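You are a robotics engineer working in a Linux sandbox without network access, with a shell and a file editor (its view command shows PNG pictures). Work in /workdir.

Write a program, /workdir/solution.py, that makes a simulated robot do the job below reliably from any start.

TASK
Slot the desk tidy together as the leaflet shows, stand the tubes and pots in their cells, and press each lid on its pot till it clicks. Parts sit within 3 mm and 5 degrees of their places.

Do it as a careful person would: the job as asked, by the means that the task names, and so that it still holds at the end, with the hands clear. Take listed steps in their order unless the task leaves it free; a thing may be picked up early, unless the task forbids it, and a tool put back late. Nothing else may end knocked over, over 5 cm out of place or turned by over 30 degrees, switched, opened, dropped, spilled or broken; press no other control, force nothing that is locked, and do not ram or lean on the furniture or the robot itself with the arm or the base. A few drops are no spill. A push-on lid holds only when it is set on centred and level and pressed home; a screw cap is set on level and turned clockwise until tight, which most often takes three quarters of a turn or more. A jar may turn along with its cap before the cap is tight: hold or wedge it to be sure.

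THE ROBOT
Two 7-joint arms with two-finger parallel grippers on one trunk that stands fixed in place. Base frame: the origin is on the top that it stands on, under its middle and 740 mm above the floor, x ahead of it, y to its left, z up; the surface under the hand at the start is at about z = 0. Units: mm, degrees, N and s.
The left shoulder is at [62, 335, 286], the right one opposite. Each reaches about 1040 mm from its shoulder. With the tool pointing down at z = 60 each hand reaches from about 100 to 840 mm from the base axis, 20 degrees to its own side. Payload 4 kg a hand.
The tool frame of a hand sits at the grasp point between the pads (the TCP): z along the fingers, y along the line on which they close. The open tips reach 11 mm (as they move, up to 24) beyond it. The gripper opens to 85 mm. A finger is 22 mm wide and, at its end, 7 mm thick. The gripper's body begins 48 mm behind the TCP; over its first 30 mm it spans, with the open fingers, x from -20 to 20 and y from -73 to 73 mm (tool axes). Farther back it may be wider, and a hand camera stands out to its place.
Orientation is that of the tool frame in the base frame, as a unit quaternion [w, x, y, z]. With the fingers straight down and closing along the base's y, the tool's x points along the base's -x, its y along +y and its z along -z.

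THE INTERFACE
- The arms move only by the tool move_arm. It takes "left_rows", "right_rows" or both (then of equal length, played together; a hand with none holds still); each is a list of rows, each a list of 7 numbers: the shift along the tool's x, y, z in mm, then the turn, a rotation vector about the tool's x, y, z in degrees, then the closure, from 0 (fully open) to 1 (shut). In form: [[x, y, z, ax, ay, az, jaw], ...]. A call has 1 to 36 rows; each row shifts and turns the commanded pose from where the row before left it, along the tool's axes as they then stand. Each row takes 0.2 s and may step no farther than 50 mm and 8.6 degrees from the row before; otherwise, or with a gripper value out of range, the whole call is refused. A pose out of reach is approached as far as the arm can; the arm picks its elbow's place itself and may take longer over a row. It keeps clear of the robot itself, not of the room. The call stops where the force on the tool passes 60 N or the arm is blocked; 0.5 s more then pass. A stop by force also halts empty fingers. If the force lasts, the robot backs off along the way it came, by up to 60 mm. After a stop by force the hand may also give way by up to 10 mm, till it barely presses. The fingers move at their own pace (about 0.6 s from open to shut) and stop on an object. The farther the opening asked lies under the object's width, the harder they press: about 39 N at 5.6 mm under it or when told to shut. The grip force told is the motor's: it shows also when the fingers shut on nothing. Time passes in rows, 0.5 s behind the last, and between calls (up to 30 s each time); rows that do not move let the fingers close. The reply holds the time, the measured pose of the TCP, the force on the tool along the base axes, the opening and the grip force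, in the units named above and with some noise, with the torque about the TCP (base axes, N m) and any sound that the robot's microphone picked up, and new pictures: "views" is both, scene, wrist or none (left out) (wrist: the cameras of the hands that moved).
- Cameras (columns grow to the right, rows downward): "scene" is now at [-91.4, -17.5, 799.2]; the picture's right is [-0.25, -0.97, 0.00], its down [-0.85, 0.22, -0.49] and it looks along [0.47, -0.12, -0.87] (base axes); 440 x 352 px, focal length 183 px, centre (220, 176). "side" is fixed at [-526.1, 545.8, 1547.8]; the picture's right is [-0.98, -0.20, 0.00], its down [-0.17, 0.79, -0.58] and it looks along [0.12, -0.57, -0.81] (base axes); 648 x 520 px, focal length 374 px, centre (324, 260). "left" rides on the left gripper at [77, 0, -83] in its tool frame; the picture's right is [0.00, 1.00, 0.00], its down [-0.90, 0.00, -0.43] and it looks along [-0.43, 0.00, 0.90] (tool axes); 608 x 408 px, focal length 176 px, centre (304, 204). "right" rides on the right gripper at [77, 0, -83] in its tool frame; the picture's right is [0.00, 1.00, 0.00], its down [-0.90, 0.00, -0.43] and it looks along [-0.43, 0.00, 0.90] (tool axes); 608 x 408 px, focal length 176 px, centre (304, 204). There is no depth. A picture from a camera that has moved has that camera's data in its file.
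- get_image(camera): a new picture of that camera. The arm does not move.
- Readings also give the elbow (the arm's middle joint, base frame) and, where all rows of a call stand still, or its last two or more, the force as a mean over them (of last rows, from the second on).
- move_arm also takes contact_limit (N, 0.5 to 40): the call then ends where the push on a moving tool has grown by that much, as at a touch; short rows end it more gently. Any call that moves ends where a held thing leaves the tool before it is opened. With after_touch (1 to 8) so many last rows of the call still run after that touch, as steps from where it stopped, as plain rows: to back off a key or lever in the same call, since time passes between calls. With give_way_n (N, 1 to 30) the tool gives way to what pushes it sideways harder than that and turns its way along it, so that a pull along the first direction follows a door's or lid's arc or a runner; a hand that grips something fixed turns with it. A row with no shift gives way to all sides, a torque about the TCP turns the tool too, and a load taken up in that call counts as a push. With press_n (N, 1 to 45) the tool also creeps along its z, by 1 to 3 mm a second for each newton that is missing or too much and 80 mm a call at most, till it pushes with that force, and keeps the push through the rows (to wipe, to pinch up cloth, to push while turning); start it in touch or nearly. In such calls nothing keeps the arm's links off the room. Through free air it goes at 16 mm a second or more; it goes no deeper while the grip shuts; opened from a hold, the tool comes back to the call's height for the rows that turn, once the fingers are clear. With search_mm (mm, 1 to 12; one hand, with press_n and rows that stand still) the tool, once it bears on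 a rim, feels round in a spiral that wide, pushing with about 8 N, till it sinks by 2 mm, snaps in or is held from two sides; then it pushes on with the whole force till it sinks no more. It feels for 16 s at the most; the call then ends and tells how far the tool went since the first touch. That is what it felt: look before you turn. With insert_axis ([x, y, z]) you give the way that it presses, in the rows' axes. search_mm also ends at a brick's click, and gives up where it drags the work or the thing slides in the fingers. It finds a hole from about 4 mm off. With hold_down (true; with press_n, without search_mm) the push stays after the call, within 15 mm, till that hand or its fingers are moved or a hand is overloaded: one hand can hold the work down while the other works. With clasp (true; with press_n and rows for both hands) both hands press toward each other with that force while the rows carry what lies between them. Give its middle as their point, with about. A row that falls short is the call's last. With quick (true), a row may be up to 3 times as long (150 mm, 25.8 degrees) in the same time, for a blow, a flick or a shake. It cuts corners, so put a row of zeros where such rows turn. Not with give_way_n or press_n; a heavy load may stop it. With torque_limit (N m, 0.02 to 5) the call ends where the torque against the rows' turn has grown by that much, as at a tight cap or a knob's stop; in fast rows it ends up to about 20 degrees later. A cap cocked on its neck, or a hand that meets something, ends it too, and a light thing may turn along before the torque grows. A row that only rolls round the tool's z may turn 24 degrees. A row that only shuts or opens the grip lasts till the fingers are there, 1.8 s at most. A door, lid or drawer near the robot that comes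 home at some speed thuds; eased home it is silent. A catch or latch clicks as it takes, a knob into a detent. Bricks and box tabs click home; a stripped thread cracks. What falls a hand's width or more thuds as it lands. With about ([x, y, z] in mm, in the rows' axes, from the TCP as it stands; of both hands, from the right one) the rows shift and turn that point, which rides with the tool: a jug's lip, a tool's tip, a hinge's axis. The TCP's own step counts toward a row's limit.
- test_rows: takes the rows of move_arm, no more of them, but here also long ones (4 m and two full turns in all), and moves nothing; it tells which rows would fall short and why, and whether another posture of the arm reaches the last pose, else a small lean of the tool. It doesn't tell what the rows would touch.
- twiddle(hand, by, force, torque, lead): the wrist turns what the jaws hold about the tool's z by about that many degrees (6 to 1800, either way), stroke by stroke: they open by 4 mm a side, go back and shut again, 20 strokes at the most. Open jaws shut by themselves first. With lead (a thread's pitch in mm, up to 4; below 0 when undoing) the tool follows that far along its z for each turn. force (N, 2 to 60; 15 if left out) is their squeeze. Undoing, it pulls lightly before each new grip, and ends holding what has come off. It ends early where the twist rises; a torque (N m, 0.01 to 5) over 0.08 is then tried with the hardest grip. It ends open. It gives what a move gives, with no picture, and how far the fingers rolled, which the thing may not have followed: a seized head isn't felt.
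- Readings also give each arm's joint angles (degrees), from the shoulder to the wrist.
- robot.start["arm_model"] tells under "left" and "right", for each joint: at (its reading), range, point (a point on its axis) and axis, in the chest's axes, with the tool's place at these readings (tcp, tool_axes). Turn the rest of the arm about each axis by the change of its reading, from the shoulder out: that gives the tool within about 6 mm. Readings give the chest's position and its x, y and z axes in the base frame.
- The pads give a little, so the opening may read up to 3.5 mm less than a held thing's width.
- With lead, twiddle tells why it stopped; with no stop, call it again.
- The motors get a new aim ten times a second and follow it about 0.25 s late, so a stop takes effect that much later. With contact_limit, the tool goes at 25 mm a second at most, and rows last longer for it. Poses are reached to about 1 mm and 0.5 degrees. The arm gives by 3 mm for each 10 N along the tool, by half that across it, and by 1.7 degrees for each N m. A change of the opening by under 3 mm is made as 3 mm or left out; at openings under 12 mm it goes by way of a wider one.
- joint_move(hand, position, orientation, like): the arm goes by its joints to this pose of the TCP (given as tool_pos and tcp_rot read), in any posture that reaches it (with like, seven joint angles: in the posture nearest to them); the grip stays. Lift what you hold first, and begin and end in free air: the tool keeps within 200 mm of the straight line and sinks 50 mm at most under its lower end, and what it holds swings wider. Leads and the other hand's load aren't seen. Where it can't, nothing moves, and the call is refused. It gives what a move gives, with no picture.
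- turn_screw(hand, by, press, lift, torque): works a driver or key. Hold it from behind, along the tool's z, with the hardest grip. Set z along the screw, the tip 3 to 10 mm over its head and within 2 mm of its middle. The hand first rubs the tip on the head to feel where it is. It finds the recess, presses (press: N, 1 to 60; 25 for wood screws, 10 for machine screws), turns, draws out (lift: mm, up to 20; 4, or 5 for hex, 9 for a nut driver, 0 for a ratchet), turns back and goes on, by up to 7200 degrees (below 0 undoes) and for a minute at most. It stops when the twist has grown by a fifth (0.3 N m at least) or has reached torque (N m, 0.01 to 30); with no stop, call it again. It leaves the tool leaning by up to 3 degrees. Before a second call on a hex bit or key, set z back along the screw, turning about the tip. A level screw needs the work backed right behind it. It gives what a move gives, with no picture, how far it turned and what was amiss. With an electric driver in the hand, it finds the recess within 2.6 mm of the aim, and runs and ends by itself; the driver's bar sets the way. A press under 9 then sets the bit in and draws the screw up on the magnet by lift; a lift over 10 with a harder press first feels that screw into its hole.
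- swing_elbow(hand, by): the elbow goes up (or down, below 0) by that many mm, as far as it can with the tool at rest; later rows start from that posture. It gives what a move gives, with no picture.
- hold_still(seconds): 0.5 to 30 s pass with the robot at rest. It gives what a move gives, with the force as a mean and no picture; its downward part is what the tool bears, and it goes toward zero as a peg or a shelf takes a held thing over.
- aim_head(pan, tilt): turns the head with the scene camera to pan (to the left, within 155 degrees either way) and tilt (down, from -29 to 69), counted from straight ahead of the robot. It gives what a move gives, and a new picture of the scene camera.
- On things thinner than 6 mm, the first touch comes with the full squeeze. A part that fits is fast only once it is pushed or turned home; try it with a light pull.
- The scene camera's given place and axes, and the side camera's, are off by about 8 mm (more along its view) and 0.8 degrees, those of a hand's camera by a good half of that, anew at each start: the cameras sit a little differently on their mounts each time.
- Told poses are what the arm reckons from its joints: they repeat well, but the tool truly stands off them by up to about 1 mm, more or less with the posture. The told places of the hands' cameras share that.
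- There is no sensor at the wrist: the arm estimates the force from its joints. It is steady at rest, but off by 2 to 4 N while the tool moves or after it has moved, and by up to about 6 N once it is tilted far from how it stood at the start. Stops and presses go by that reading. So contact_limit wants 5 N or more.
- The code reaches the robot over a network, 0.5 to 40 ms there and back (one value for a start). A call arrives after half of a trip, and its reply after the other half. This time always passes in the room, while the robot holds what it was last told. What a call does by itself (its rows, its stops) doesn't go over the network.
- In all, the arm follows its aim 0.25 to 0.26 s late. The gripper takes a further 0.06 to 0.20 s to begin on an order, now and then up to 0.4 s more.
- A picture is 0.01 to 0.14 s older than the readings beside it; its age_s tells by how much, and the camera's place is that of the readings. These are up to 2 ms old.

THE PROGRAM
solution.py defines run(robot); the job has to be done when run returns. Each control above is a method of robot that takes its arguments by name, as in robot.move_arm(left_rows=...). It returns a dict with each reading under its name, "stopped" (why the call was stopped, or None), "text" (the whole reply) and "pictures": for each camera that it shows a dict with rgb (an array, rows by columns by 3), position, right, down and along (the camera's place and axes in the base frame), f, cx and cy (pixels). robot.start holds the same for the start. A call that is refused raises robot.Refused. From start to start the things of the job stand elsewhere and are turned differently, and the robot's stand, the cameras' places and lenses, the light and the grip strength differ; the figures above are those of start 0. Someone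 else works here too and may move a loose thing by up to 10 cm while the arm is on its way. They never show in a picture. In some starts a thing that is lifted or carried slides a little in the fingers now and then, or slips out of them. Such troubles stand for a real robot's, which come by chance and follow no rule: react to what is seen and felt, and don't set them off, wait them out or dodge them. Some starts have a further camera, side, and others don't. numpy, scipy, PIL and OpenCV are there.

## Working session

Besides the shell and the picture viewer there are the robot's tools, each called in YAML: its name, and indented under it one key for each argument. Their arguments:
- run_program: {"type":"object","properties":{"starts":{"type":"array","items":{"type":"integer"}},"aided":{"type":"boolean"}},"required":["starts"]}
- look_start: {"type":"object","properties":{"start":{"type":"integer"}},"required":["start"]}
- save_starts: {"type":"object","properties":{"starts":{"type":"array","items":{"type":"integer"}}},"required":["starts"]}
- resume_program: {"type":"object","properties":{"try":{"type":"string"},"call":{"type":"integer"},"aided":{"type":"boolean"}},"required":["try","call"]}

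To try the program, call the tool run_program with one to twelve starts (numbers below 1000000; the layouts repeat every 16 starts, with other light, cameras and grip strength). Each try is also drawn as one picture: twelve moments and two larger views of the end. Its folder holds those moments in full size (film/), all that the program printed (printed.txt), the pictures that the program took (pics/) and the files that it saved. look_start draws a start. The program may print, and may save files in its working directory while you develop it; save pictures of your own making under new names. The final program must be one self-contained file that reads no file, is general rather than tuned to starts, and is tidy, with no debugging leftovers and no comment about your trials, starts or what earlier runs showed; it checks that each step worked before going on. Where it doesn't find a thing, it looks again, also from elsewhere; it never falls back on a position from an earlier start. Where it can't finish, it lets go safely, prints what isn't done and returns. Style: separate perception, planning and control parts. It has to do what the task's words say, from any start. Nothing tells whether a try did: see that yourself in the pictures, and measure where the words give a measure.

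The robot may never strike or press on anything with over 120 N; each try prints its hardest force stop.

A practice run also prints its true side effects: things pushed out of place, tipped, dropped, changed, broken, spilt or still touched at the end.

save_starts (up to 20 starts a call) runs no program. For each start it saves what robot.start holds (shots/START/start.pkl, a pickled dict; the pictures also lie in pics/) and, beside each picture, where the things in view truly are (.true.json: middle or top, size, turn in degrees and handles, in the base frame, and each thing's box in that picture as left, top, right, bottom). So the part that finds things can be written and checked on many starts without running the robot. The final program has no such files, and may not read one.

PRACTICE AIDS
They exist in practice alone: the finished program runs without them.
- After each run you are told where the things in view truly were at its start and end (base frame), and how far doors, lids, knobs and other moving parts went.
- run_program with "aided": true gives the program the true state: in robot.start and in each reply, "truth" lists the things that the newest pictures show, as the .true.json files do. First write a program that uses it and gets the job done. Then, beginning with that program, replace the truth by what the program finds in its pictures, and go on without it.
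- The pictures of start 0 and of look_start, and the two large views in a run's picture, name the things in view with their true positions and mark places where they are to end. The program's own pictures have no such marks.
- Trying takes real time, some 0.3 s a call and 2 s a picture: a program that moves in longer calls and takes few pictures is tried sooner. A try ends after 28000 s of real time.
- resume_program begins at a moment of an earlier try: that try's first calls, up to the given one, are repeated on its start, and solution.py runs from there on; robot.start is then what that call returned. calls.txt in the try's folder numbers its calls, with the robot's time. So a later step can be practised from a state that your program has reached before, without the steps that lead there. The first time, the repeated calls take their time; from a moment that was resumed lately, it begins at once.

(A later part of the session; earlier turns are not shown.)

```bash
cd /workdir/dev; cat src/50_job*
```

```text
# ======================================================================================
# Control: the job
# ======================================================================================

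class Stuck(Exception):
    """The job can't be finished."""


class Baffled(Stuck):
    """A part can't be got hold of as things stand."""


SURE = 0.28
CENTRED = 1.2


class Scout:
    """Moves the hands' cameras about and keeps the scene up to date.

    `strayed` tells where the parts that have gone astray were last, `stands` where a part can be put back.
    While it isn't `thorough`, it gives up soon on a part that is hard to find or to get at."""

    def __init__(self, robot):
        self.arms = [Arm(robot, "right"), Arm(robot, "left")]
        self.scene = Scene()
        self.strayed = {}
        self.stands = {}
        self.thorough = False

    @property
    def hold(self):
        return self.arm.hold

    def use(self, arm):
        """Goes on with this arm, once the other has made way; with None, both make way."""
        for other in self.arms:
            if other is not arm and apart(other.aim, parking_pose(other)) > 50.0:
                self.arm = other
                self.go(parking_pose(other))
        self.arm = arm

    def use_for(self, place):
        """Takes the arm that is well placed to look at a place."""
        def cost(arm):
            return abs(np.linalg.norm((arm.shoulder - place)[:2]) - 430.0) - 120.0 * (arm is self.arm)

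        self.use(min(self.arms, key=cost))

    def go(self, goal, height=LOOKING_HEIGHT):
        stopped = self.arm.travel(goal, height)
        for arm in self.arms:
            arm.check_hold(self.arm.reply)
        if stopped:
            raise Stuck(f"the {self.arm.side} arm didn't get through ({stopped})")

    def views_from(self, poses):
        views = []
        for pose in poses:
            self.arm.travel(pose, LOOKING_HEIGHT)
            views.append(self.arm.look())
        return views

    def overview(self, place, distance):
        """Views of a place from three sides, from high up."""
        self.arm.asked = FULL_OPENING
        return self.views_from(overview_poses(self.arm, place, distance))

    def look_round(self, place):
        """Views of a place from all round, in which the known things near it are looked at again."""
        self.use_for(place)
        self.arm.asked = FULL_OPENING
        views = self.views_from(ring_poses(self.arm, place, obstacles(None, self.scene, self.arms)))
        scene = self.scene
        if np.linalg.norm(scene.base.pos - place) < 200.0:
            self.locate_tidy(views)
        for part, pose in list(scene.loose.items()):
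            if np.linalg.norm(pose.pos - place) < 130.0 and part not in self.strayed:
                blockers = scene.solids(but=[part])
                if isinstance(part, Panel):
                    fit = fit_standing_panel(views, part, scene.seat(part), blockers)
                else:
                    fit = fit_round(views, part, pose, blockers)
                note('neighbour', part, fit, pose)
                if fit.share() > 0.3:
                    scene.loose[part] = fit.pose
        return views

    def survey(self):
        """Finds the base, sets each hand's camera true on it, and finds the parts."""
        self.arms[1].swing_to(parking_pose(self.arms[1]))
        self.arms[0].swing_to(survey_poses(self.arms[0])[0])
        views = []
        for arm in self.arms:
            self.use(arm)
            own = self.views_from(survey_poses(arm))
            self.set_camera_true(own)
            for view in own:
                view.remount(arm.mount)
            views += own
        for rack in RACKS:
            self.locate_rack(rack, views)
        sightings = {part: find_round(views, part, Area(*TABLE), self.scene) for part in TUBES + POTS + LIDS}
        self.scene.loose.update({part: seen.pose for part, seen in sightings.items() if seen.sureness > SURE})
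        for part, sighting in sightings.items():
            note('found', part, sighting)
            if part not in self.scene.loose:
                with contextlib.suppress(Baffled):
                    self.search_for(part, sighting.pose.pos if sighting.pose else MEETING_PLACE)
        self.stands = dict(self.scene.loose)

    def set_camera_true(self, views):
        """Finds the base and, from close views of it, how the camera sits on the hand."""
        for _ in range(3):
            base = max((find_bare_base(view) for view in views), key=Fit.count)
            if base.share() > 0.6 and base.count() > 150:
                close_views = self.views_from(calibration_poses(self.arm, base.pose))
                mount, fit = calibrate(close_views, base.pose)
                note('calibrated', mount, fit)
                if fit.share() > 0.7 and front_redness(close_views, fit.pose) > 0.1:
                    self.arm.mount, self.scene.base = mount, fit.pose
                    return
            views = self.overview(np.array([250.0, 0.0, 0.0]), 420.0)
        raise Stuck("the base was not found")

    def locate_rack(self, rack, views):
        """Enters a rack and its panels in the scene, once a close look has left no doubt which way round it stands."""
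        for distance in (240.0, 280.0, 320.0):
            place = find_rack(views, rack, self.scene.base)
            self.use_for(place.pos)
            views = self.overview(place.pos, distance)
            fit, other_way = fit_rack_both_ways(views, rack, place)
            note('rack', rack, fit, other_way)
            if fit.count(FLUTES) > max(40.0, 1.3 * other_way.count(FLUTES)) and fit.share() > 0.3:
                self.scene.racks[rack] = fit.pose
                self.scene.loose.update({panel: self.scene.seat(panel) for panel in rack.panels})
                return
            views += self.overview(MEETING_PLACE * [1, 1, 0], 380.0)
        raise Stuck(f"the {rack.name} was not found")

    def locate_tidy(self, views, blockers=(), trifle=0.0):
        """Brings the base's pose up to date, unless it has shifted by less than a trifle."""
        scene = self.scene
        fit = follow_tidy(views, scene, blockers)
        note('track', self, fit)
        if fit.share() < 0.42:
            moved = find_tidy(views, scene, blockers)
            note('refound', self, moved)
            fit = moved if moved.share() > max(0.45, fit.share() + 0.12) else fit
        if fit.share() > 0.33 and fit.count() > 25 and apart(fit.pose, scene.base) >= trifle:
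            scene.base = fit_tidy(views, scene, fit.pose, blockers, (2, 2), grid_only=True).pose

    def spot(self, part, views, place):
        """The likeliest pose that the views show for a missing part."""
        grounds = [] if isinstance(part, Panel) else [(Area(*TABLE), 0.0), (around(place, 150.0), BASE_TOP)]
        if isinstance(part, Lid):
            grounds.append((around(place, 150.0), BASE_TOP + part.pot.height - PLUG / 3))
        sightings = [find_round(views, part, area, self.scene, z) for area, z in grounds]
        if all(sighting.sureness < 2 * SURE for sighting in sightings):
            sightings.append(find_any_way(views, part, self.scene, place, 150.0))
        best = max(sightings, key=by_sureness)
        if isinstance(part, Cup) and best.pose:
            best.pose = right_way_up(views, part, best.pose, self.strayed[part], self.scene)
        return best

    def search_near(self, part, place):
        """The likeliest sighting of a part round a place; a sign of it off to the side is followed up."""
        for _ in range(2):
            views = self.look_round(place)
            if len(views) < 2:
                break
            sighting = self.spot(part, views, place)
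            note('searched', self, part, sighting, place)
            if sighting.sureness > SURE / 2:
                sign = sighting.pose.apply(part.middle) * [1, 1, 0]
            else:
                sign = place if isinstance(part, Panel) else likely_place(views, part, self.scene)
            if np.linalg.norm(sign - place) < 70.0:
                return sighting
            place = sign
        return Sighting(0.0, None)

    def search_for(self, part, last):
        """Looks for a part round the place where it last was, and then all over the table."""
        self.scene.loose.pop(part, None)
        self.scene.fitted.pop(part, None)
        self.strayed[part] = last = last * [1, 1, 0]
        places = [np.array([x, y, 0.0]) for x in (220.0, 440.0) for y in (-300.0, -60.0, 180.0) if self.thorough]
        best = Sighting(SURE, None)
        for place in sorted([last, *places], key=lambda place: np.linalg.norm(place - last)):
            best = max(best, self.search_near(part, place), key=by_sureness)
            if best.sureness > 1.3 * SURE:
                break
        if not best.pose:
            raise Baffled(f"the {part.name} was not found")
        self.note_found(part, best.pose)

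    def note_found(self, part, pose):
        """Enters a part that was missing in the scene."""
        scene = self.scene
        self.strayed[part] = pose.apply(part.middle)
        if isinstance(part, Panel) and pose.tilt < 12.0:
            if np.linalg.norm(pose.pos - scene.base.apply(part.home.pos)) < 2.5:
                scene.fitted[part] = part.home
                return
            if np.linalg.norm(pose.pos - scene.seat(part).pos) < 2.5:
                pose = scene.seat(part)
                del self.strayed[part]
        elif pose.tilt < UPRIGHT:
            pose = level(*pose.pos[:2], pose.pos[2] if pose.pos[2] > 5.0 else 0.0)
        scene.loose[part] = pose

    def sight(self, part, views, sure=SURE):
        """A loose part's pose about where it was (None if it is gone), and how far its top leans aside."""
        scene = self.scene
        if not isinstance(part, Panel):
            sighting = sight_round(views, part, scene.loose[part], scene.solids(but=[part]))
            if sighting.sureness <= sure:
                sighting = find_round(views[-1:], part, around(scene.loose[part].pos, 130.0), scene)
            note('confirm', part, sighting)
            return sighting.pose if sighting.sureness > sure else None, 0.0
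        rack = next(rack for rack in RACKS if part in rack.panels)
        fit = fit_rack(views, rack, scene.racks[rack], [panel for panel in rack.panels if panel in scene.loose])
        seat = fit.pose @ rack.seat(part) if fit.share() > 0.4 else scene.seat(part)
        own = fit_standing_panel(views, part, seat)
        note('confirm', part, fit, own)
        return seat if own.share() > 0.25 else None, top_offset(part, own.pose, seat)

    def track(self, trifle=0.0):
        """Looks how the held part sits in the fingers, and where the tidy is."""
        view = self.arm.look()
        if self.hold:
            self.hold.update(view)
        self.locate_tidy([view], [self.hold.solid(view.tool)] if self.hold else [], trifle)
        return view

    def inspect(self, part):
        """Looks straight down on a fitted part.  Returns its pose in the base's frame; None if it isn't there."""
        scene = self.scene
        self.go(overhead(self.arm, (scene.base @ part.home).apply(part.height * UP)))
        views = [self.track()]
        guess, blockers = scene.base @ part.home, scene.solids(but=[part])
        if isinstance(part, Panel):
            fit = fit_standing_panel(views, part, guess, blockers)
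        else:
            fit = fit_round(views, part, guess, blockers, (6, 3, 2))
            scene.play = measure_play(views, scene)
        pose = scene.base.inverse() @ fit.pose
        note('inspect', self, part, fit, pose)
        return pose if fit.share() > 0.4 else None


class Handler(Scout):
    """Takes parts into a hand, however they stand or lie, and sets them down."""

    def reach(self, goal, way_out):
        """Brings the fingers to the goal, the last bit against the way out.  Returns whether nothing was in the way."""
        above = goal.shifted((DEEPEST + 8.0) * way_out)
        self.go(above)
        self.arm.settle(above, 0.4)
        return not self.arm.guide(above, straight(above, goal, 5.0), contact_limit=8.0)

    def withdraw(self, opening, way_out=UP):
        """Opens the fingers and draws back."""
        arm = self.arm
        arm.hold = None
        arm.grip(min(opening, FULL_OPENING))
        arm.move(arm.aim.shifted((DEEPEST + 8.0) * way_out), 10.0)
        arm.move(arm.aim.at_height(max(arm.aim.pos[2], LOOKING_HEIGHT + 20.0)))

    def give_up_grip(self, opening, way_out):
        """Draws back from a grip that has failed, and keeps later grips off that spot."""
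        note('missed', self)
        self.scene.bumps.append(self.arm.tips)
        self.withdraw(opening, way_out)

    def grip_top(self, part, pose):
        """Shuts the fingers on the top of a part.  Returns whether they hold it."""
        arm = self.arm
        arm.grip(gripping_opening(part))
        note('grip', self)
        if abs(arm.opening - part.width) < 2.5:
            taken = between_pads(part, pose.inverse() @ arm.pose)
            arm.hold = Hold(part, arm.opening, taken, taken, arm.look() if isinstance(part, Panel) else None)
        return bool(arm.hold)

    def take_standing(self, part, plan):
        """Grips a part by its top, after a look whether it is still there.  Returns whether that worked."""
        scene, planned_at = self.scene, self.scene.loose[part]
        self.use(plan.arm)
        arm = self.arm
        arm.asked = approach_opening(part)
        tool = spun(planned_at, plan.spin_from) @ plan.grasp
        self.go(tool.at_height(max(LOOKING_HEIGHT, planned_at.pos[2] + 150.0)))
        views = [arm.look()]
        seen, aside = self.sight(part, views)
        if not seen:
            self.search_for(part, planned_at.pos)
            return False
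        scene.loose[part] = seen
        if apart(seen, planned_at) > 8.0:
            return False
        pose = spun(seen, plan.spin_from)
        arm.asked = opening = approach_opening(part) + 2.0 * max(0.0, aside - 1.0)
        clear = self.reach(pose @ plan.grasp, UP)
        still, _ = self.sight(part, [*views[:isinstance(part, Panel)], arm.look()], SURE / 2)
        if clear and still and apart(still, seen) < 4.0 and self.grip_top(part, pose):
            self.lift_off(part)
            return True
        self.give_up_grip(opening, UP)
        self.search_for(part, seen.pos)
        return False

    def take_leaning(self, panel, plan):
        """Straddles a strayed panel's top edge, swings it upright and grips it.  Returns whether that worked."""
        pose = self.scene.loose[panel]
        self.use(plan.arm)
        arm, start, goal = self.arm, astride(panel, pose, plan.grasp), panel.stood_up(pose) @ plan.grasp
        arm.asked = approach_opening(panel)
        self.reach(start, -start.rot[:, 2])
        note('astride', self, start.pos)
        if np.linalg.norm(arm.pose.pos - start.pos) < 4.5:
< truncated lines 323-387 >
...lf.scene, self.scene.loose[panel]
        if not self.pinch(panel, pinch):
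            return None
        giver, taker = sorted(self.arms, key=lambda arm: arm is not pinch.arm)
        self.go(pinch.goal @ giver.hold.grasp, pinch.goal.pos[2])
        views, guess = [giver.look()], giver.hold.pose(giver.pose)
        self.arm, taker.asked = taker, approach_opening(panel) + 10.0
        views += self.views_from(poses_beside(panel, guess, taker))
        fit = fit_held_by_edges(views, panel, guess)
        pose = fit_any_way(views[1:], panel, fit.pose, reaches=(2, 1.5), slack=(1, 1, 1, 0.5, 0.5, 0.5)).pose
        plan = plan_passing(panel, pose, giver.pose, giver.opening, taker, scene, obstacles(panel, scene, self.arms))
        note('offered', self, panel, fit, pose, guess, plan)
        if plan and fit.share() > 0.4:
            if self.reach(pose @ plan.grasp, pose.rot[:, 2]) and self.grip_top(panel, pose):
                self.arm = giver
                self.withdraw(pinch.width + 12.0, -giver.pose.rot[:, 2])
                self.use(taker)
                return plan
            self.give_up_grip(approach_opening(panel) + 10.0, pose.rot[:, 2])
        self.use(giver)
        self.set_down(lay)
        self.search_for(panel, lay.pos)
        return None

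    def set_down(self, pose):
        """Brings the held part to a pose on the table or on a tray, and lets it go there."""
        arm, opening = self.arm, self.hold.opening + 9.0
        goal = pose @ self.hold.grasp
        self.go(goal.at_height(self.carrying_height()), self.carrying_height())
        if not arm.move(goal.shifted(15.0 * UP), 10.0, contact_limit=10.0):
            arm.move(goal.shifted(-6.0 * UP), 3.0, contact_limit=6.0)
        note('set down', self, goal.pos)
        self.withdraw(opening, -arm.pose.rot[:, 2])

    def carrying_height(self):
        return TALLEST + 35.0 + np.linalg.norm(self.hold.grasp.pos)

    def pick_up_panel(self, panel, may_drag):
        """Takes one step toward holding a fallen panel by its top.  Returns the plan for it once it is so held."""
        scene, middle = self.scene, self.scene.loose[panel].apply(panel.middle)
        pinch = plan_handover(panel, scene, self.arms)
        note('handover', panel, pinch)
        awkward = not pinch or (may_drag and pinch.cost > AWKWARD)
        if awkward and not self.thorough and np.linalg.norm(middle - scene.base.pos) > 150.0:
            raise Baffled(f"the {panel.name} lies badly")
        drag = plan_drag(panel, scene, self.arms) if awkward else None
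        if drag:
            note('drag', drag)
            self.drag(panel, drag)
        elif pinch:
            return self.hand_over(panel, pinch)
        else:
            scene.bumps.clear()
            self.search_for(panel, middle)
        return None

    def stand_up(self, part):
        """Stands a fallen cup or lid up again, where it or a fitted part stood before."""
        scene = self.scene
        places = [pose.pos for other, pose in self.stands.items() if other is part or other in scene.fitted]
        pinch = plan_standing_up(part, [*places, scene.loose[part].apply(part.middle)], scene, self.arms)
        note('standing up', part, pinch)
        if not pinch:
            raise Baffled(f"the {part.name} lies out of the fingers' reach")
        if self.pinch(part, pinch):
            self.set_down(pinch.goal)
            self.search_for(part, pinch.goal.pos)

    def take(self, part):
        """Gets the part into a hand, held by its top.  Returns the plan for it; None if it turns out to be fitted."""
        scene = self.scene
        scene.bumps.clear()
        if part not in scene.loose:
            self.search_for(part, self.strayed.get(part, MEETING_PLACE))
        for tries in range(8):
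            if part in scene.fitted:
                return None
            plan = plan_taking(part, scene, self.arms, self.arm)
            if plan:
                note('plan', part, plan)
                if isinstance(part, Panel):
                    taking = self.take_leaning if part in self.strayed else self.take_standing
                else:
                    taking = self.take_standing
                    if part not in self.stands or scene.loose[part].pos[2] < 5.0:
                        self.stands[part] = scene.loose[part]
                plan = plan if taking(part, plan) else None
            elif isinstance(part, Panel):
                plan = self.pick_up_panel(part, may_drag=tries % 3 < 2)
            else:
                self.stand_up(part)
            if plan:
                return plan
        raise Baffled(f"the {part.name} could not be taken")


class Job(Handler):
    """Fits the parts in the leaflet's order."""

    def tool_for(self, pose):
        """The tool's pose that brings the held part to a pose in the base's frame."""
        return self.scene.base @ pose @ self.hold.grasp

    def misplacement(self, target):
        """How far the held part is off the target: a shift in the base's axes, and the tilt."""
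        pose = self.scene.base.inverse() @ self.hold.pose(self.arm.pose)
        return pose.pos - target.pos, pose.tilt

    def carry_over(self, target):
        """Carries the held part to above its place, and looks there how things stand."""
        height = self.carrying_height()
        for _ in range(3):
            goal = self.tool_for(target).at_height(height)
            self.go(goal, height)
            self.track()
            if apart(self.tool_for(target), goal) < 15.0:
                break

    def hover(self, pose):
        """Brings the held part exactly to a pose in the base's frame, after a last look.  Returns the tool's pose."""
        for _ in range(3):
            self.carry_over(pose)
            self.arm.move(self.tool_for(pose.shifted(UP)))
            before = self.scene.base
            self.track(trifle=5.0)
            if self.scene.base is before:
                break
        goal = self.tool_for(pose)
        self.arm.move(goal)
        self.arm.settle(goal, 0.3)
        return goal

    def seated(self, target):
        """Whether the held part has gone all the way down, and a panel level too."""
        part = self.hold.part
        self.hold.update(self.arm.look())
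        shift, tilt = self.misplacement(target)
        note('seated', self, shift, tilt)
        if isinstance(part, Panel):
            return shift[2] < (4.0 if part in self.strayed else 2.2) and tilt < 2.0
        return shift[2] < 27.0

    def slot_sloping(self, panel, target):
        """Tilts the held panel into its groove, feeling to the sides if it catches.  Returns whether it is in."""
        for aside, beyond in ((0.0, 0.0), (0.0, 2.0), (1.5, 2.0), (-1.5, 2.0), (3.0, 4.0), (-3.0, 4.0)):
            legs = tilt_in(panel, self.hold, aside, beyond)
            start = self.hover(legs[0][0])
            dip, slide, rest = ([self.tool_for(pose) for pose in leg] for leg in legs)
            if not self.arm.guide(start, dip[1:], contact_limit=7.0):
                self.arm.guide(slide[0], slide[1:], contact_limit=9.0)
                self.arm.guide(slide[-1], rest, contact_limit=12.0)
                if self.seated(target):
                    return True
            note('retry', self)
            self.arm.move(self.arm.aim.shifted(14.0 * UP), 4.0)
        return False

    def lower_in(self, part, target):
        """Lowers the held part into its place, feeling to the sides if it catches.  Returns whether it is in."""
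        for aside in ((0, 0), (0, 0), (0, 1), (0, -1), (1, 0), (-1, 0), (0, 2), (0, -2)):
            pose = target @ level(*(1.5 if isinstance(part, Panel) else 4.0) * np.array(aside), 0.0)
            start = self.hover(pose.shifted(entry_height(part) * UP))
            end = self.tool_for(self.scene.play @ pose.shifted(-5.0 * UP))
            self.arm.guide(start, straight(start, end, 4.0), contact_limit=8.0)
            if self.seated(target):
                return True
            self.arm.move(self.arm.aim.at_height(start.pos[2]), 8.0)
        return False

    def press_on(self, lid, target):
        """Sets the held lid on its pot and presses it.  Returns whether it has clicked."""
        for _ in range(2):
            pose = Pose(self.scene.fitted[lid.pot].pos + (lid.pot.height - PLUG) * UP, target.rot)
            start = self.hover(pose.shifted(entry_height(lid) * UP))
            self.arm.guide(start, straight(start, self.tool_for(pose.shifted(-3.0 * UP)), 2.0), contact_limit=8.0)
            note('touch', self, self.misplacement(pose))
            for options in ({}, {"search_mm": 5.0}):
                clicked = self.arm.press(28.0, **options)
                note('press', self, self.misplacement(pose))
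                if clicked:
                    return True
            self.arm.move(self.arm.aim.at_height(start.pos[2]), 4.0)
        return False

    def let_go(self, part):
        """Lets a fitted part go.  Returns where the tool stood, in the base's frame."""
        self.arm.hold = None
        self.arm.grip(release_opening(part))
        stood = self.scene.base.inverse() @ self.arm.pose
        self.withdraw(release_opening(part))
        return stood

    def centre(self, part, stood):
        """Shifts a cup, or a pot by its lid's knob, to its place in its cell.  Returns whether it is there.

        It is gripped again just where the tool stood when it was let go, so only the shift need be exact."""
        for tries_left in range(3, -1, -1):
            pose = self.inspect(part)
            if not pose:
                return False
            self.scene.fitted[part] = pose
            if apart(pose, self.scene.place(part)) < CENTRED or not tries_left:
                return True
            arm, tool = self.arm, self.scene.base @ stood
            self.reach(tool, UP)
            arm.settle(tool, 0.3)
            arm.grip(gripping_opening(part))
            shift = self.scene.base.rot @ (self.scene.place(part).pos - pose.pos)
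            lifted = arm.pose.shifted(2.0 * UP + shift)
            arm.follow([arm.aim.shifted(2.0 * UP), arm.aim.shifted(2.0 * UP + shift)])
            arm.settle(lifted, 0.3)
            arm.move(arm.aim.shifted(-2.0 * UP))
            note('shifted', self, shift)
            stood = self.let_go(part)

    def straighten(self, panel):
        """Sets a sloping panel upright if it leans in its groove, as the slotted panels need it."""
        pose = self.inspect(panel)
        aside = top_offset(panel, pose, panel.home) if pose else 0.0
        plan = aside > 2.5 and plan_taking(panel, self.scene, self.arms, self.arm)
        if plan and plan.cost < CRAMPED:
            self.use(plan.arm)
            self.arm.asked = approach_opening(panel) + 2.0 * aside
            if self.reach(self.scene.base @ panel.home @ plan.grasp, UP):
                self.arm.grip(gripping_opening(panel))
            note('straightened', self, aside)
            self.let_go(panel)

    def install(self, part):
        """Takes a part and fits it, or looks where it has got to instead."""
        if part is SLOTTED[0]:
            for panel in SLOPING:
                self.straighten(panel)
        plan = self.take(part)
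        if not plan:
            return
        target = spun(part.home, plan.spin_to)
        fitting = self.slot_sloping if part in SLOPING else self.press_on if part in LIDS else self.lower_in
        if isinstance(part, Panel) and part in self.strayed:
            self.check_grip()
        fits = fitting(part, target)
        if not fits and isinstance(part, Panel):
            self.check_grip()
            fits = fitting(part, target)
        if fits:
            stood = self.let_go(part)
            self.scene.fitted[part] = part.home
            if self.inspect(part) if isinstance(part, Panel) else self.centre(part, stood):
                return
        else:
            self.set_down(self.stands[part])
        self.search_for(part, self.arm.pose.pos)

    def fit(self, part):
        """Goes on till the part is seen to be in its place."""
        for _ in range(5):
            try:
                self.install(part)
            except Dropped as drop:
                note('DROPPED', self)
                self.search_for(part, *drop.args)
            if part in self.scene.fitted:
                return
        raise Baffled(f"the {part.name} would not go in")

    def do_step(self, parts):
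        """Fits the parts of one step.  One that is hard to get at waits till the others are out of its way."""
        for thorough in (False, True) if len(parts) > 1 else (True,):
            self.thorough = thorough
            for part in parts:
                if part in self.scene.fitted:
                    continue
                if part in self.strayed:
                    self.scene.loose.pop(part, None)
                try:
                    self.fit(part)
                except Baffled:
                    if thorough:
                        raise

    def review(self, part):
        """A last look at a tube or at a lidded pot, which is centred again if it has shifted."""
        pose = self.inspect(part)
        if not pose:
            self.search_for(part, self.scene.base.apply(part.home.pos))
            self.fit(part)
        elif apart(pose, self.scene.place(part)) > 1.5 * CENTRED:
            self.scene.fitted[part] = pose
            plan = plan_taking(part, self.scene, self.arms, self.arm)
            if plan and plan.cost < CRAMPED:
                self.use(plan.arm)
                self.arm.asked = release_opening(part)
                self.centre(part, spun(pose, plan.spin_from) @ plan.grasp)

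    def do(self):
        self.survey()
        for step in STEPS:
            self.do_step(step)
        for part in TUBES + LIDS:
            self.review(part)

    def empty_hand(self):
        """Sets down what the hand holds: where it stood or, failing that, right below."""
        with contextlib.suppress(Stuck):
            if self.hold.part in self.stands:
                self.set_down(self.stands[self.hold.part])
        if self.hold:
            self.arm.move(self.arm.aim.at_height(0.0), 5.0, contact_limit=8.0)
            self.withdraw(self.hold.opening + 9.0)

    def clear_hands(self):
        """Empties both hands and takes them out of the way."""
        for arm in self.arms:
            if arm.hold:
                self.arm = arm
                with contextlib.suppress(Dropped):
                    self.empty_hand()
        self.use(None)


def run(robot):
    job = Job(robot)
    try:
        job.do()
    except Exception as trouble:  # Whatever it is, the hands have to be cleared.
        note('trouble', trouble)
        missing = ", ".join(part.name for part in PARTS if part not in job.scene.fitted)
        print(f"Not finished: {trouble}.  Not fitted: {missing or 'none'}.")
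    with contextlib.suppress(Stuck, robot.Refused):
        job.clear_hands()
```

```bash
cd /workdir/dev; grep -n "def tilt_in" -A32 src/35_plan.py; ./final.sh; python3 lint.py; cat rec.py
```

```text
434:def tilt_in(panel, hold, aside, beyond):
435-    """A sloping panel's way into its groove, which is hardly longer than it, as poses in the base's frame.
436-
437-    It has three legs: one lower corner dips in first, slides to the groove's end, and the rest is let down after it."""
438-    end = -1.0 if hold.taken.heading > 0 else 1.0
439-    u = panel.home.pos[0] + aside
440-
441-    def corner_at(v, z, pitch):
442-        return Pose([u, end * v, z], turn([-end * pitch, 0.0, 0.0])) @ level(0.0, -end * panel.half_length, 0.0)
443-
444-    near, far = panel.half_length - 3.5, panel.half_length + 0.9 + beyond
445-    dip = [corner_at(near, z, 4.0) for z in np.linspace(BASE_TOP + 3.0, BASE_TOP - 5.0, 5)]
446-    slide = [corner_at(v, BASE_TOP - 5.0, 4.0) for v in np.linspace(near, far, 5)]
447-    let_down = [corner_at(far + 1.2 * share, BASE_TOP - 5.0, 4.0 - 4.0 * share) for share in np.arange(1, 7) / 6]
448-    sink = [corner_at(far + 1.2, z, 0.0) for z in np.linspace(BASE_TOP - 6.5, GROOVE_FLOOR - 3.5, 5)]
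449-    return dip, slide, let_down + sink
450-
451-
452-def entry_height(part):
453-    """How far above its place a part is still free of the tidy."""
454-    if isinstance(part, Panel):
455-        return part.height + 5.0
456-    return 14.0 if isinstance(part, Lid) else 70.0 if part in TUBES else 56.0
457-
458-
459-def survey_poses(arm):
460-    """Two high poses that show the arm's half of the table."""
461-    if arm.side == "left":
462-        return [pointing_down([250, 60, 380], 90), pointing_down([400, 150, 380], 180)]
463-    return [pointing_down([400, -270, 380], 180), pointing_down([220, -170, 380], 270)]
464-
465-
466-def parking_pose(arm):
2583 solution.py


# ---- development recorder ----
import pickle as _pk, sys as _sys, time as _tm
np.set_printoptions(precision=1,suppress=True,linewidth=200)
_S={'truth':[], 'n':0, 'time':0}
_LOGF=open('log.txt','w')
def log(*a):
    print(f"{_S['time']:.0f} v{_S['n']-1}",*a,file=_LOGF,flush=True)
_look=Arm.look
def _rec_look(self,*a,**k):
    v=_look(self,*a,**k)
    f=_sys._getframe(1); tags=[]
    while f and len(tags)<4: tags.append(f.f_code.co_name); f=f.f_back
    _S['truth']=self.reply.get('truth') or []; _S['n']+=1; _S['time']=self.reply['time']
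    with open('views.pkl','ab') as fh:
        _pk.dump(dict(tag='<'.join(tags),side=self.side,rgb=v.rgb.astype(np.uint8),f=v.focal,tool=(v.tool.pos,v.tool.rot),opening=v.opening,
                  mount=(self.mount.pos,self.mount.rot),time=self.reply['time'],truth=self.reply.get('truth')),fh)
    return v
Arm.look=_rec_look
def _extra(r): return [l[:170] for l in r['text'].split('\n') if l.strip() and not l.startswith(('left_','right_','time','chest','head','left joints','right joints','stopped','pictures','stops so far'))]
def _short(s): return s and ('TOUCH' if 'changed by as much' in s else s[-90:])
_follow=Arm.follow
def _rec_follow(self,poses,**o):
    try: s=_follow(self,poses,**o)
    except Dropped: log('   ! DROP',_short(self.reply['stopped']),_extra(self.reply),self.opening); raise
    _S['time']=self.reply['time']
    e=_extra(self.reply) if 'views' not in o else [l for l in _extra(self.reply) if 'heard' in l]
    if (s and 'changed by as much' not in s) or e: log('   !',_short(s),e,self.pose.pos,self.joints.round())
    return s
Arm.follow=_rec_follow
_sw=Arm.swing_to
def _rec_sw(self,goal):
    j=self.joints; t=self.reply['time']; _sw(self,goal)
    if abs(self.joints[2])>12 or self.reply['stopped'] or self.reply['time']==t: log('   swing',j.round(),'->',self.joints.round(),self.pose.pos-goal.pos,round(self.reply['time']-t,1),self.reply['stopped'])
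Arm.swing_to=_rec_sw
_NAME={p:p.name.replace(' tube',' pen tube').replace(' pot',' little pot' if p in POTS else ' pot') for p in PARTS}
for _p in SLOPING: _NAME[_p]='sloping panel'
def _tr(name,near=None):
    T=[t for t in _S['truth'] if t['name']==name]
    if near is not None: T.sort(key=lambda t:np.linalg.norm(np.array(t['centre'])-near))
    return T[0] if T else None
def _mid(p): return np.array([0,0,36.5 if p in SLOPING else p.height/2])
def _err(p,pose):
    t=pose and _tr(_NAME[p],pose.apply(_mid(p)))
    return f"err{pose.local(t['centre'])-_mid(p)} tilt{t['tilt']}" if t else ''
def _berr(pose):
    t=_tr('grooved base')
    return f"berr{pose.local(t['centre'])[:2]} {wrap(t['yaw']-pose.yaw):.1f}" if t else ''
def _fit(f): return f"s{f.share():.2f} n{f.count()} fl{f.count(FLUTES)}"
def _arm(j): a=j.arm; return f"{a.pose.pos} F{a.force} op{a.opening} {_short(a.reply['stopped']) or ''}"
def _held(j):
    h=j.hold
    if not h: return ''
    d=h.taken@h.grasp.inverse(); sl=np.r_[d.apply(_mid(h.part))-_mid(h.part),turn_vector(d.rot)]
    return (f"SLIP{sl} " if np.abs(sl).max()>.01 else '')+'held '+_err(h.part,h.pose(j.arm.pose))
def note(tag,*a):
    if tag=='judged': pass
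    elif tag=='neighbour':
        if a[1].share()<=.3 or apart(a[1].pose,a[2])>2 or a[1].pose.tilt>1: log('  neighbour',a[0].name,_fit(a[1]),a[2].local(a[1].pose.pos),round(a[1].pose.tilt),_err(a[0],a[1].pose))
    elif tag=='checked':
        j,p,f,g=a; T=_S['truth']; log('  checked',_fit(f),_err(p,f.pose),'guess',_err(p,g),'moved',g.local(f.pose.pos),turn_vector(g.rot.T@f.pose.rot))
    elif tag=='play': log('  play',_fit(a[0]),a[1].pos[:2],round(a[1].yaw,1))
    elif tag=='trouble':
        import traceback; log('TROUBLE',traceback.format_exc())
    elif tag=='drag': q=a[0]; log('DRAG',q.arm.side,round(q.cost),q.tool.pos,q.shift)
    elif tag=='searched':
        j,p,s,place=a; sc=j.scene
        if not s.pose: return log('  searched nothing',place)
        log('  searched',p.name,f"{s.sureness:.2f}",s.pose.pos,round(s.pose.tilt),_err(p,s.pose))
        with open('scenes.pkl','ab') as fh:
            _pk.dump(dict(part=p.name,n=_S['n'],place=place,base=(sc.base.pos,sc.base.rot),racks=[(q.pos,q.rot) for q in sc.racks.values()],
              loose={k.name:(q.pos,q.rot) for k,q in sc.loose.items()},fitted=[k.name for k in sc.fitted],truth=[t for t in _S['truth'] if t['name']==_NAME[p]]),fh)
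    elif tag in('handover','standing up'):
        q=a[1]; log('PINCH',a[0].name,q and f'{q.arm.side} {q.cost:.0f} {q.tool.pos} lean{180-q.tool.tilt:.0f} w{q.width:.1f} to{q.goal.tilt:.0f}')
    elif tag in('pinching','pinched'): log(' ',tag,_arm(a[0]),'off',a[0].arm.pose.pos-a[1].tool.pos)
    elif tag=='offered': j,p,f,pose,g,q=a; log(' ',tag,_fit(f),_err(p,f.pose),'own',_err(p,pose),round(pose.tilt,1),'guess',_err(p,g),q and f'{q.cost:.0f} {q.grasp.pos}')
    elif tag=='found' or (tag=='confirm' and len(a)==2): log(' ',tag,a[0].name,f"{a[1].sureness:.2f}",a[1].pose and a[1].pose.pos[:2],_err(a[0],a[1].pose))
    elif tag=='confirm': log(' ',tag,_fit(a[1]),'own',_fit(a[2]),_err(a[0],a[2].pose))
    elif tag=='calibrated': d=CAMERA_MOUNT.inverse()@a[0]; log(tag,d.pos,turn_vector(d.rot),_fit(a[1]),a[1].pose.pos,_berr(a[1].pose))
    elif tag=='rack': log(tag,a[1].pose.pos,round(a[1].pose.yaw,1),_fit(a[1]),'other',_fit(a[2]))
    elif tag in('track','refound'): log(' ',tag,_fit(a[1]),'moved',a[0].scene.base.local(a[1].pose.pos)[:2],_berr(a[1].pose),_held(a[0]))
    elif tag=='plan': q=a[1]; log('PART',a[0].name,q.arm.side,round(q.cost),q.grasp.pos,round(math.degrees(math.acos(-q.grasp.rot[2,2]))),q.spin_from,q.spin_to)
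    elif tag=='seated': log(' ',tag,a[1],round(a[2],1),_arm(a[0]),_held(a[0]))
    elif tag=='inspect':
        j,p,f,pose=a; t=_tr(_NAME[p],f.pose.apply(_mid(p))); b=_tr('grooved base')
        log(' ',tag,p.name,_fit(f),(pose.pos-j.scene.place(p).pos)[:2],t and b and f"TRUE{level(*b['centre'][:2],0,b['yaw']).local(t['centre'])-p.home.apply(_mid(p))} tilt{t['tilt']}")
    elif tag=='lies': log(tag,_tr(_NAME[a[1]],a[0].arm.pose.pos*[1,1,0]),[t for t in _S['truth'] if t['tilt']>5])
    else: log(' ',tag,*[_arm(x) if isinstance(x,Scout) else x for x in a])
_run=run
def run(robot):
    try:
        _run(robot)
        _S['truth']=robot.get_image(camera='scene').get('truth') or []; b=_tr('grooved base')
        if b:
            B=level(*b['centre'][:2],0,b['yaw']); out=[]
            for p in PARTS:
                want=p.home.apply(_mid(p)); t=_tr(_NAME[p],B.apply(want))
                out.append('-' if not t else f"{np.linalg.norm(B.local(t['centre'])-want):.1f}"+(f"/{t['tilt']}deg" if t['tilt']>1 else ''))
            print('off:',*out)
    finally: log('END'); print('time',_S['time'],'views',_S['n'])
```

```bash
cd /workdir/dev; cat src/40_arm.py
```

```text
# ======================================================================================
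# Control: an arm
# ======================================================================================

GIVE = 0.38


class Dropped(Exception):
    """A held part has left the fingers, at the place that is given."""


class Arm:
    """One arm: its readings, its moves and its camera."""

    def __init__(self, robot, side):
        self.robot, self.side = robot, side
        self.mirror = 1.0 if side == "left" else -1.0
        self.mount = CAMERA_MOUNT
        self.hold = None
        self.reply = robot.start
        self.aim = self.pose
        self.asked = self.opening
        joints = np.array(robot.start["arm_model"][side]["point"]) + robot.start["chest position"]
        self.shoulder = np.array([*joints[0, :2], joints[1, 2]])
        self.other_shoulder = self.shoulder * [1, -1, 1]
        self.upper_arm = np.linalg.norm(joints[3] - joints[1])
        self.forearm = np.linalg.norm(joints[5] - joints[3])
        self.hand_length = np.linalg.norm(self.pose.pos - joints[5])

    @property
    def pose(self):
        w, x, y, z = self.reply[f"{self.side}_tcp_rot"]
        return Pose(self.reply[f"{self.side}_tool_pos"], Rotation.from_quat([x, y, z, w]).as_matrix())

    @property
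    def opening(self):
        return self.reply[f"{self.side}_opening"]

    @property
    def force(self):
        return np.array(self.reply[f"{self.side}_contact_force"])

    @property
    def joints(self):
        return np.array(self.reply[f"{self.side}_joint angles"])

    @property
    def tips(self):
        """The ends of the two fingers."""
        return self.pose.apply([[0.0, side * (self.opening / 2 + 4.0), tip_reach(self.opening)] for side in (-1, 1)])

    def check_hold(self, reply):
        """Raises Dropped if the reply says so, or if the fingers have closed on where the held part was."""
        if self.hold:
            closed = reply[f"{self.side}_opening"] < min(self.hold.opening - 1.5, self.asked + 2.0)
            if closed or "left the tool" in (reply["stopped"] or ""):
                self.hold, self.aim = None, self.pose
                raise Dropped(self.pose.pos)

    def wrist(self, tool):
        """Where the wrist is for a pose, from the shoulder."""
        return tool.pos - self.hand_length * tool.rot[:, 2] - self.shoulder

    def posture(self, tool):
        """The joint angles for a pose, with the elbow up; None out of reach."""
        wrist = self.wrist(tool)
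        span, a, b = np.linalg.norm(wrist), self.upper_arm, self.forearm
        bend = (span ** 2 - a ** 2 - b ** 2) / (2 * a * b)
        if not -0.81 < bend < 0.97:
            return None
        elbow = math.degrees(math.acos(bend))
        lift = math.degrees(math.acos(wrist[2] / span) - math.acos((span ** 2 + a ** 2 - b ** 2) / (2 * a * span)))
        hand = (about_z(bearing(wrist)) @ turn([0.0, lift + elbow, 0.0])).T @ tool.rot
        twist = (bearing(hand[:, 2]) + 90.0) % 180.0 - 90.0
        hand = about_z(-twist) @ hand
        return np.array([-self.mirror * bearing(wrist), lift, 0.0, elbow, self.mirror * twist,
                         bearing(hand[[2, 0], 2]), wrap(180.0 + self.mirror * bearing(hand[1, 1::-1]))])

    def way(self, tool):
        """The bearing of the tool from the shoulder."""
        return bearing(tool.pos - self.shoulder)

    def roll(self, tool):
        """The angle that the last joint has at the tool's place and heading, with the fingers straight down."""
        return wrap(180.0 + self.mirror * (self.way(tool) - tool.heading))

    def _rows(self, poses):
        closure = float(np.clip(1.0 - self.asked / FULL_OPENING, 0.0, 1.0))
        rows, before = [], self.aim
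        for pose in poses:
            step = before.inverse() @ pose
            rows.append([*map(float, step.pos), *map(float, turn_vector(step.rot)), closure])
            before = pose
        return rows

    def follow(self, poses, **options):
        """Moves through the poses, one a row.  Returns why it stopped early, or None."""
        for begin in range(0, len(poses), 36):
            part = poses[begin:begin + 36]
            self.reply = self.robot.move_arm(**{f"{self.side}_rows": self._rows(part)}, **options)
            self.check_hold(self.reply)
            way = np.linalg.norm(part[-1].pos - self.aim.pos)
            off = part[-1].inverse() @ self.pose
            six = np.r_[off.pos, turn_vector(off.rot)]
            short = np.linalg.norm(six[:3]) > 6.0 or np.linalg.norm(six[3:]) > 3.0
            if self.reply["stopped"] or "press_n" in options or short:
                self.aim = self.pose
                return self.reply["stopped"] or (None if "press_n" in options else "fell short")
            # Rows are steps from the pose last commanded, which is known only by where the tool got to.
            trust = 0.7 if way > 60.0 else 0.3
            self.aim = part[-1].nudged(six * np.repeat([trust, 0.3 * trust], 3))
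        return None

    def move(self, goal, step=40.0, **options):
        return self.follow(straight(self.aim, goal, step), **options)

    def settle(self, goal, within=0.5, angle=0.4, tries=4):
        """Trims the aim till the measured pose is at the goal."""
        for _ in range(tries):
            shift, twist = goal.pos - self.pose.pos, turn_vector(goal.rot @ self.pose.rot.T)
            if np.linalg.norm(shift[:2]) < within and abs(shift[2]) < 1.0 and np.abs(twist).max() < angle:
                break
            trim = np.where(np.abs(twist) < 0.8 * angle, 0.0, 0.6 * twist)
            self.move(Pose(self.aim.pos + 0.6 * shift, turn(trim) @ self.aim.rot))

    def guide(self, start, poses, **options):
        """Follows the poses with the trim that the tool has got at the start."""
        trim = start.inverse() @ self.aim
        return self.follow([pose @ trim for pose in poses], **options)

    def press(self, force, **options):
        """Presses straight down and eases off again.  Returns whether a click was heard."""
        self.follow([self.aim] * 10, press_n=force, **options)
        sounds = " ".join(line for line in self.reply["text"].splitlines() if "heard" in line)
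        self.aim = self.pose.shifted(-GIVE * max(0.0, self.force[2]) * UP)
        self.move(self.pose, 4.0)
        return "snap" in sounds or "click" in sounds

    def grip(self, opening):
        self.asked = opening
        self.follow([self.aim] * 3)

    def look(self):
        self.follow([self.aim], views="wrist")
        picture = self.reply["pictures"][self.side]
        axes = np.array([picture["right"], picture["down"], picture["along"]]).T
        tool = Pose(self.pose.pos, Rotation.from_matrix(axes @ CAMERA_MOUNT.rot.T).as_matrix())
        return View(picture, tool, self.opening, self.mount)

    def swing_to(self, goal):
        """Goes to a pose in free air by the joints, which also brings a strayed elbow back up."""
        joints = self.posture(goal)
        if joints is not None:
            x, y, z, w = Rotation.from_matrix(goal.rot).as_quat()
            with contextlib.suppress(self.robot.Refused):
                self.reply = self.robot.joint_move(hand=self.side, position=goal.pos.tolist(),
                                                   orientation=[w, x, y, z], like=joints.tolist())
                self.aim = self.pose

    def travel(self, goal, height):
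        """Goes over to the goal, at the height at least.  Returns why it didn't get there, or None."""
        load = np.linalg.norm(self.hold.grasp.pos) if self.hold else 0.0
        swing = not self.hold and (apart(self.aim, goal) > 220.0 or abs(self.joints[2]) > 25.0)
        for _ in range(3):
            if swing:
                start, end = (pose.at_height(max(pose.pos[2], SWINGING_HEIGHT + load)) for pose in (self.aim, goal))
                self.move(start)
                self.swing_to(kept_off(self, end))
            stopped = self.follow(route(self, goal, height))
            swing = stopped == "fell short"
            if not swing:
                break
        return stopped
```

```bash
cd /workdir/dev; cat lint.py; awk 'length>120{print FILENAME": "FNR": "length}' ../solution.py; ./build.sh dev/rec.py
```

```text
import ast,re,collections,builtins
s=open('/workdir/solution.py').read(); t=ast.parse(s)
names=collections.Counter(re.findall(r'[A-Za-z_]\w*',s))
g={}; exec(compile(s,'solution','exec'),g)
local={x.id for x in ast.walk(t) if isinstance(x,ast.Name) and isinstance(x.ctx,ast.Store)}|{a.arg for a in ast.walk(t) if isinstance(a,ast.arg)}|{n.name for n in ast.walk(t) if isinstance(n,(ast.FunctionDef,ast.ExceptHandler))}
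for n in ast.walk(t):
    if isinstance(n,(ast.FunctionDef,ast.ClassDef)) and names[n.name]<2 and n.name[:2]!='__': print('unused def',n.name)
    if isinstance(n,ast.FunctionDef):
        st={x.id for x in ast.walk(n) if isinstance(x,ast.Name) and isinstance(x.ctx,ast.Store)}|{a.arg for a in n.args.args}
        ld={x.id for x in ast.walk(n) if isinstance(x,ast.Name) and isinstance(x.ctx,ast.Load)}
        for v in st-ld-{'_','self','nothing'}: print('unused var',n.name,v)
    if isinstance(n,ast.Name) and n.id not in g and n.id not in local and not hasattr(builtins,n.id): print('undefined',n.id)
for n in t.body:
    if isinstance(n,ast.Assign):
        for x in ast.walk(n.targets[0]):
            if isinstance(x,ast.Name) and names[x.id]<2: print('unused const',x.id)
    if isinstance(n,(ast.Import,ast.ImportFrom)):
        for a in n.names:
            if names[a.asname or a.name]<2: print('unused import',a.name)
for i,l in enumerate(s.split('\n')):
    if len(l)>120: print('long',i+1)
2719 solution.py
```

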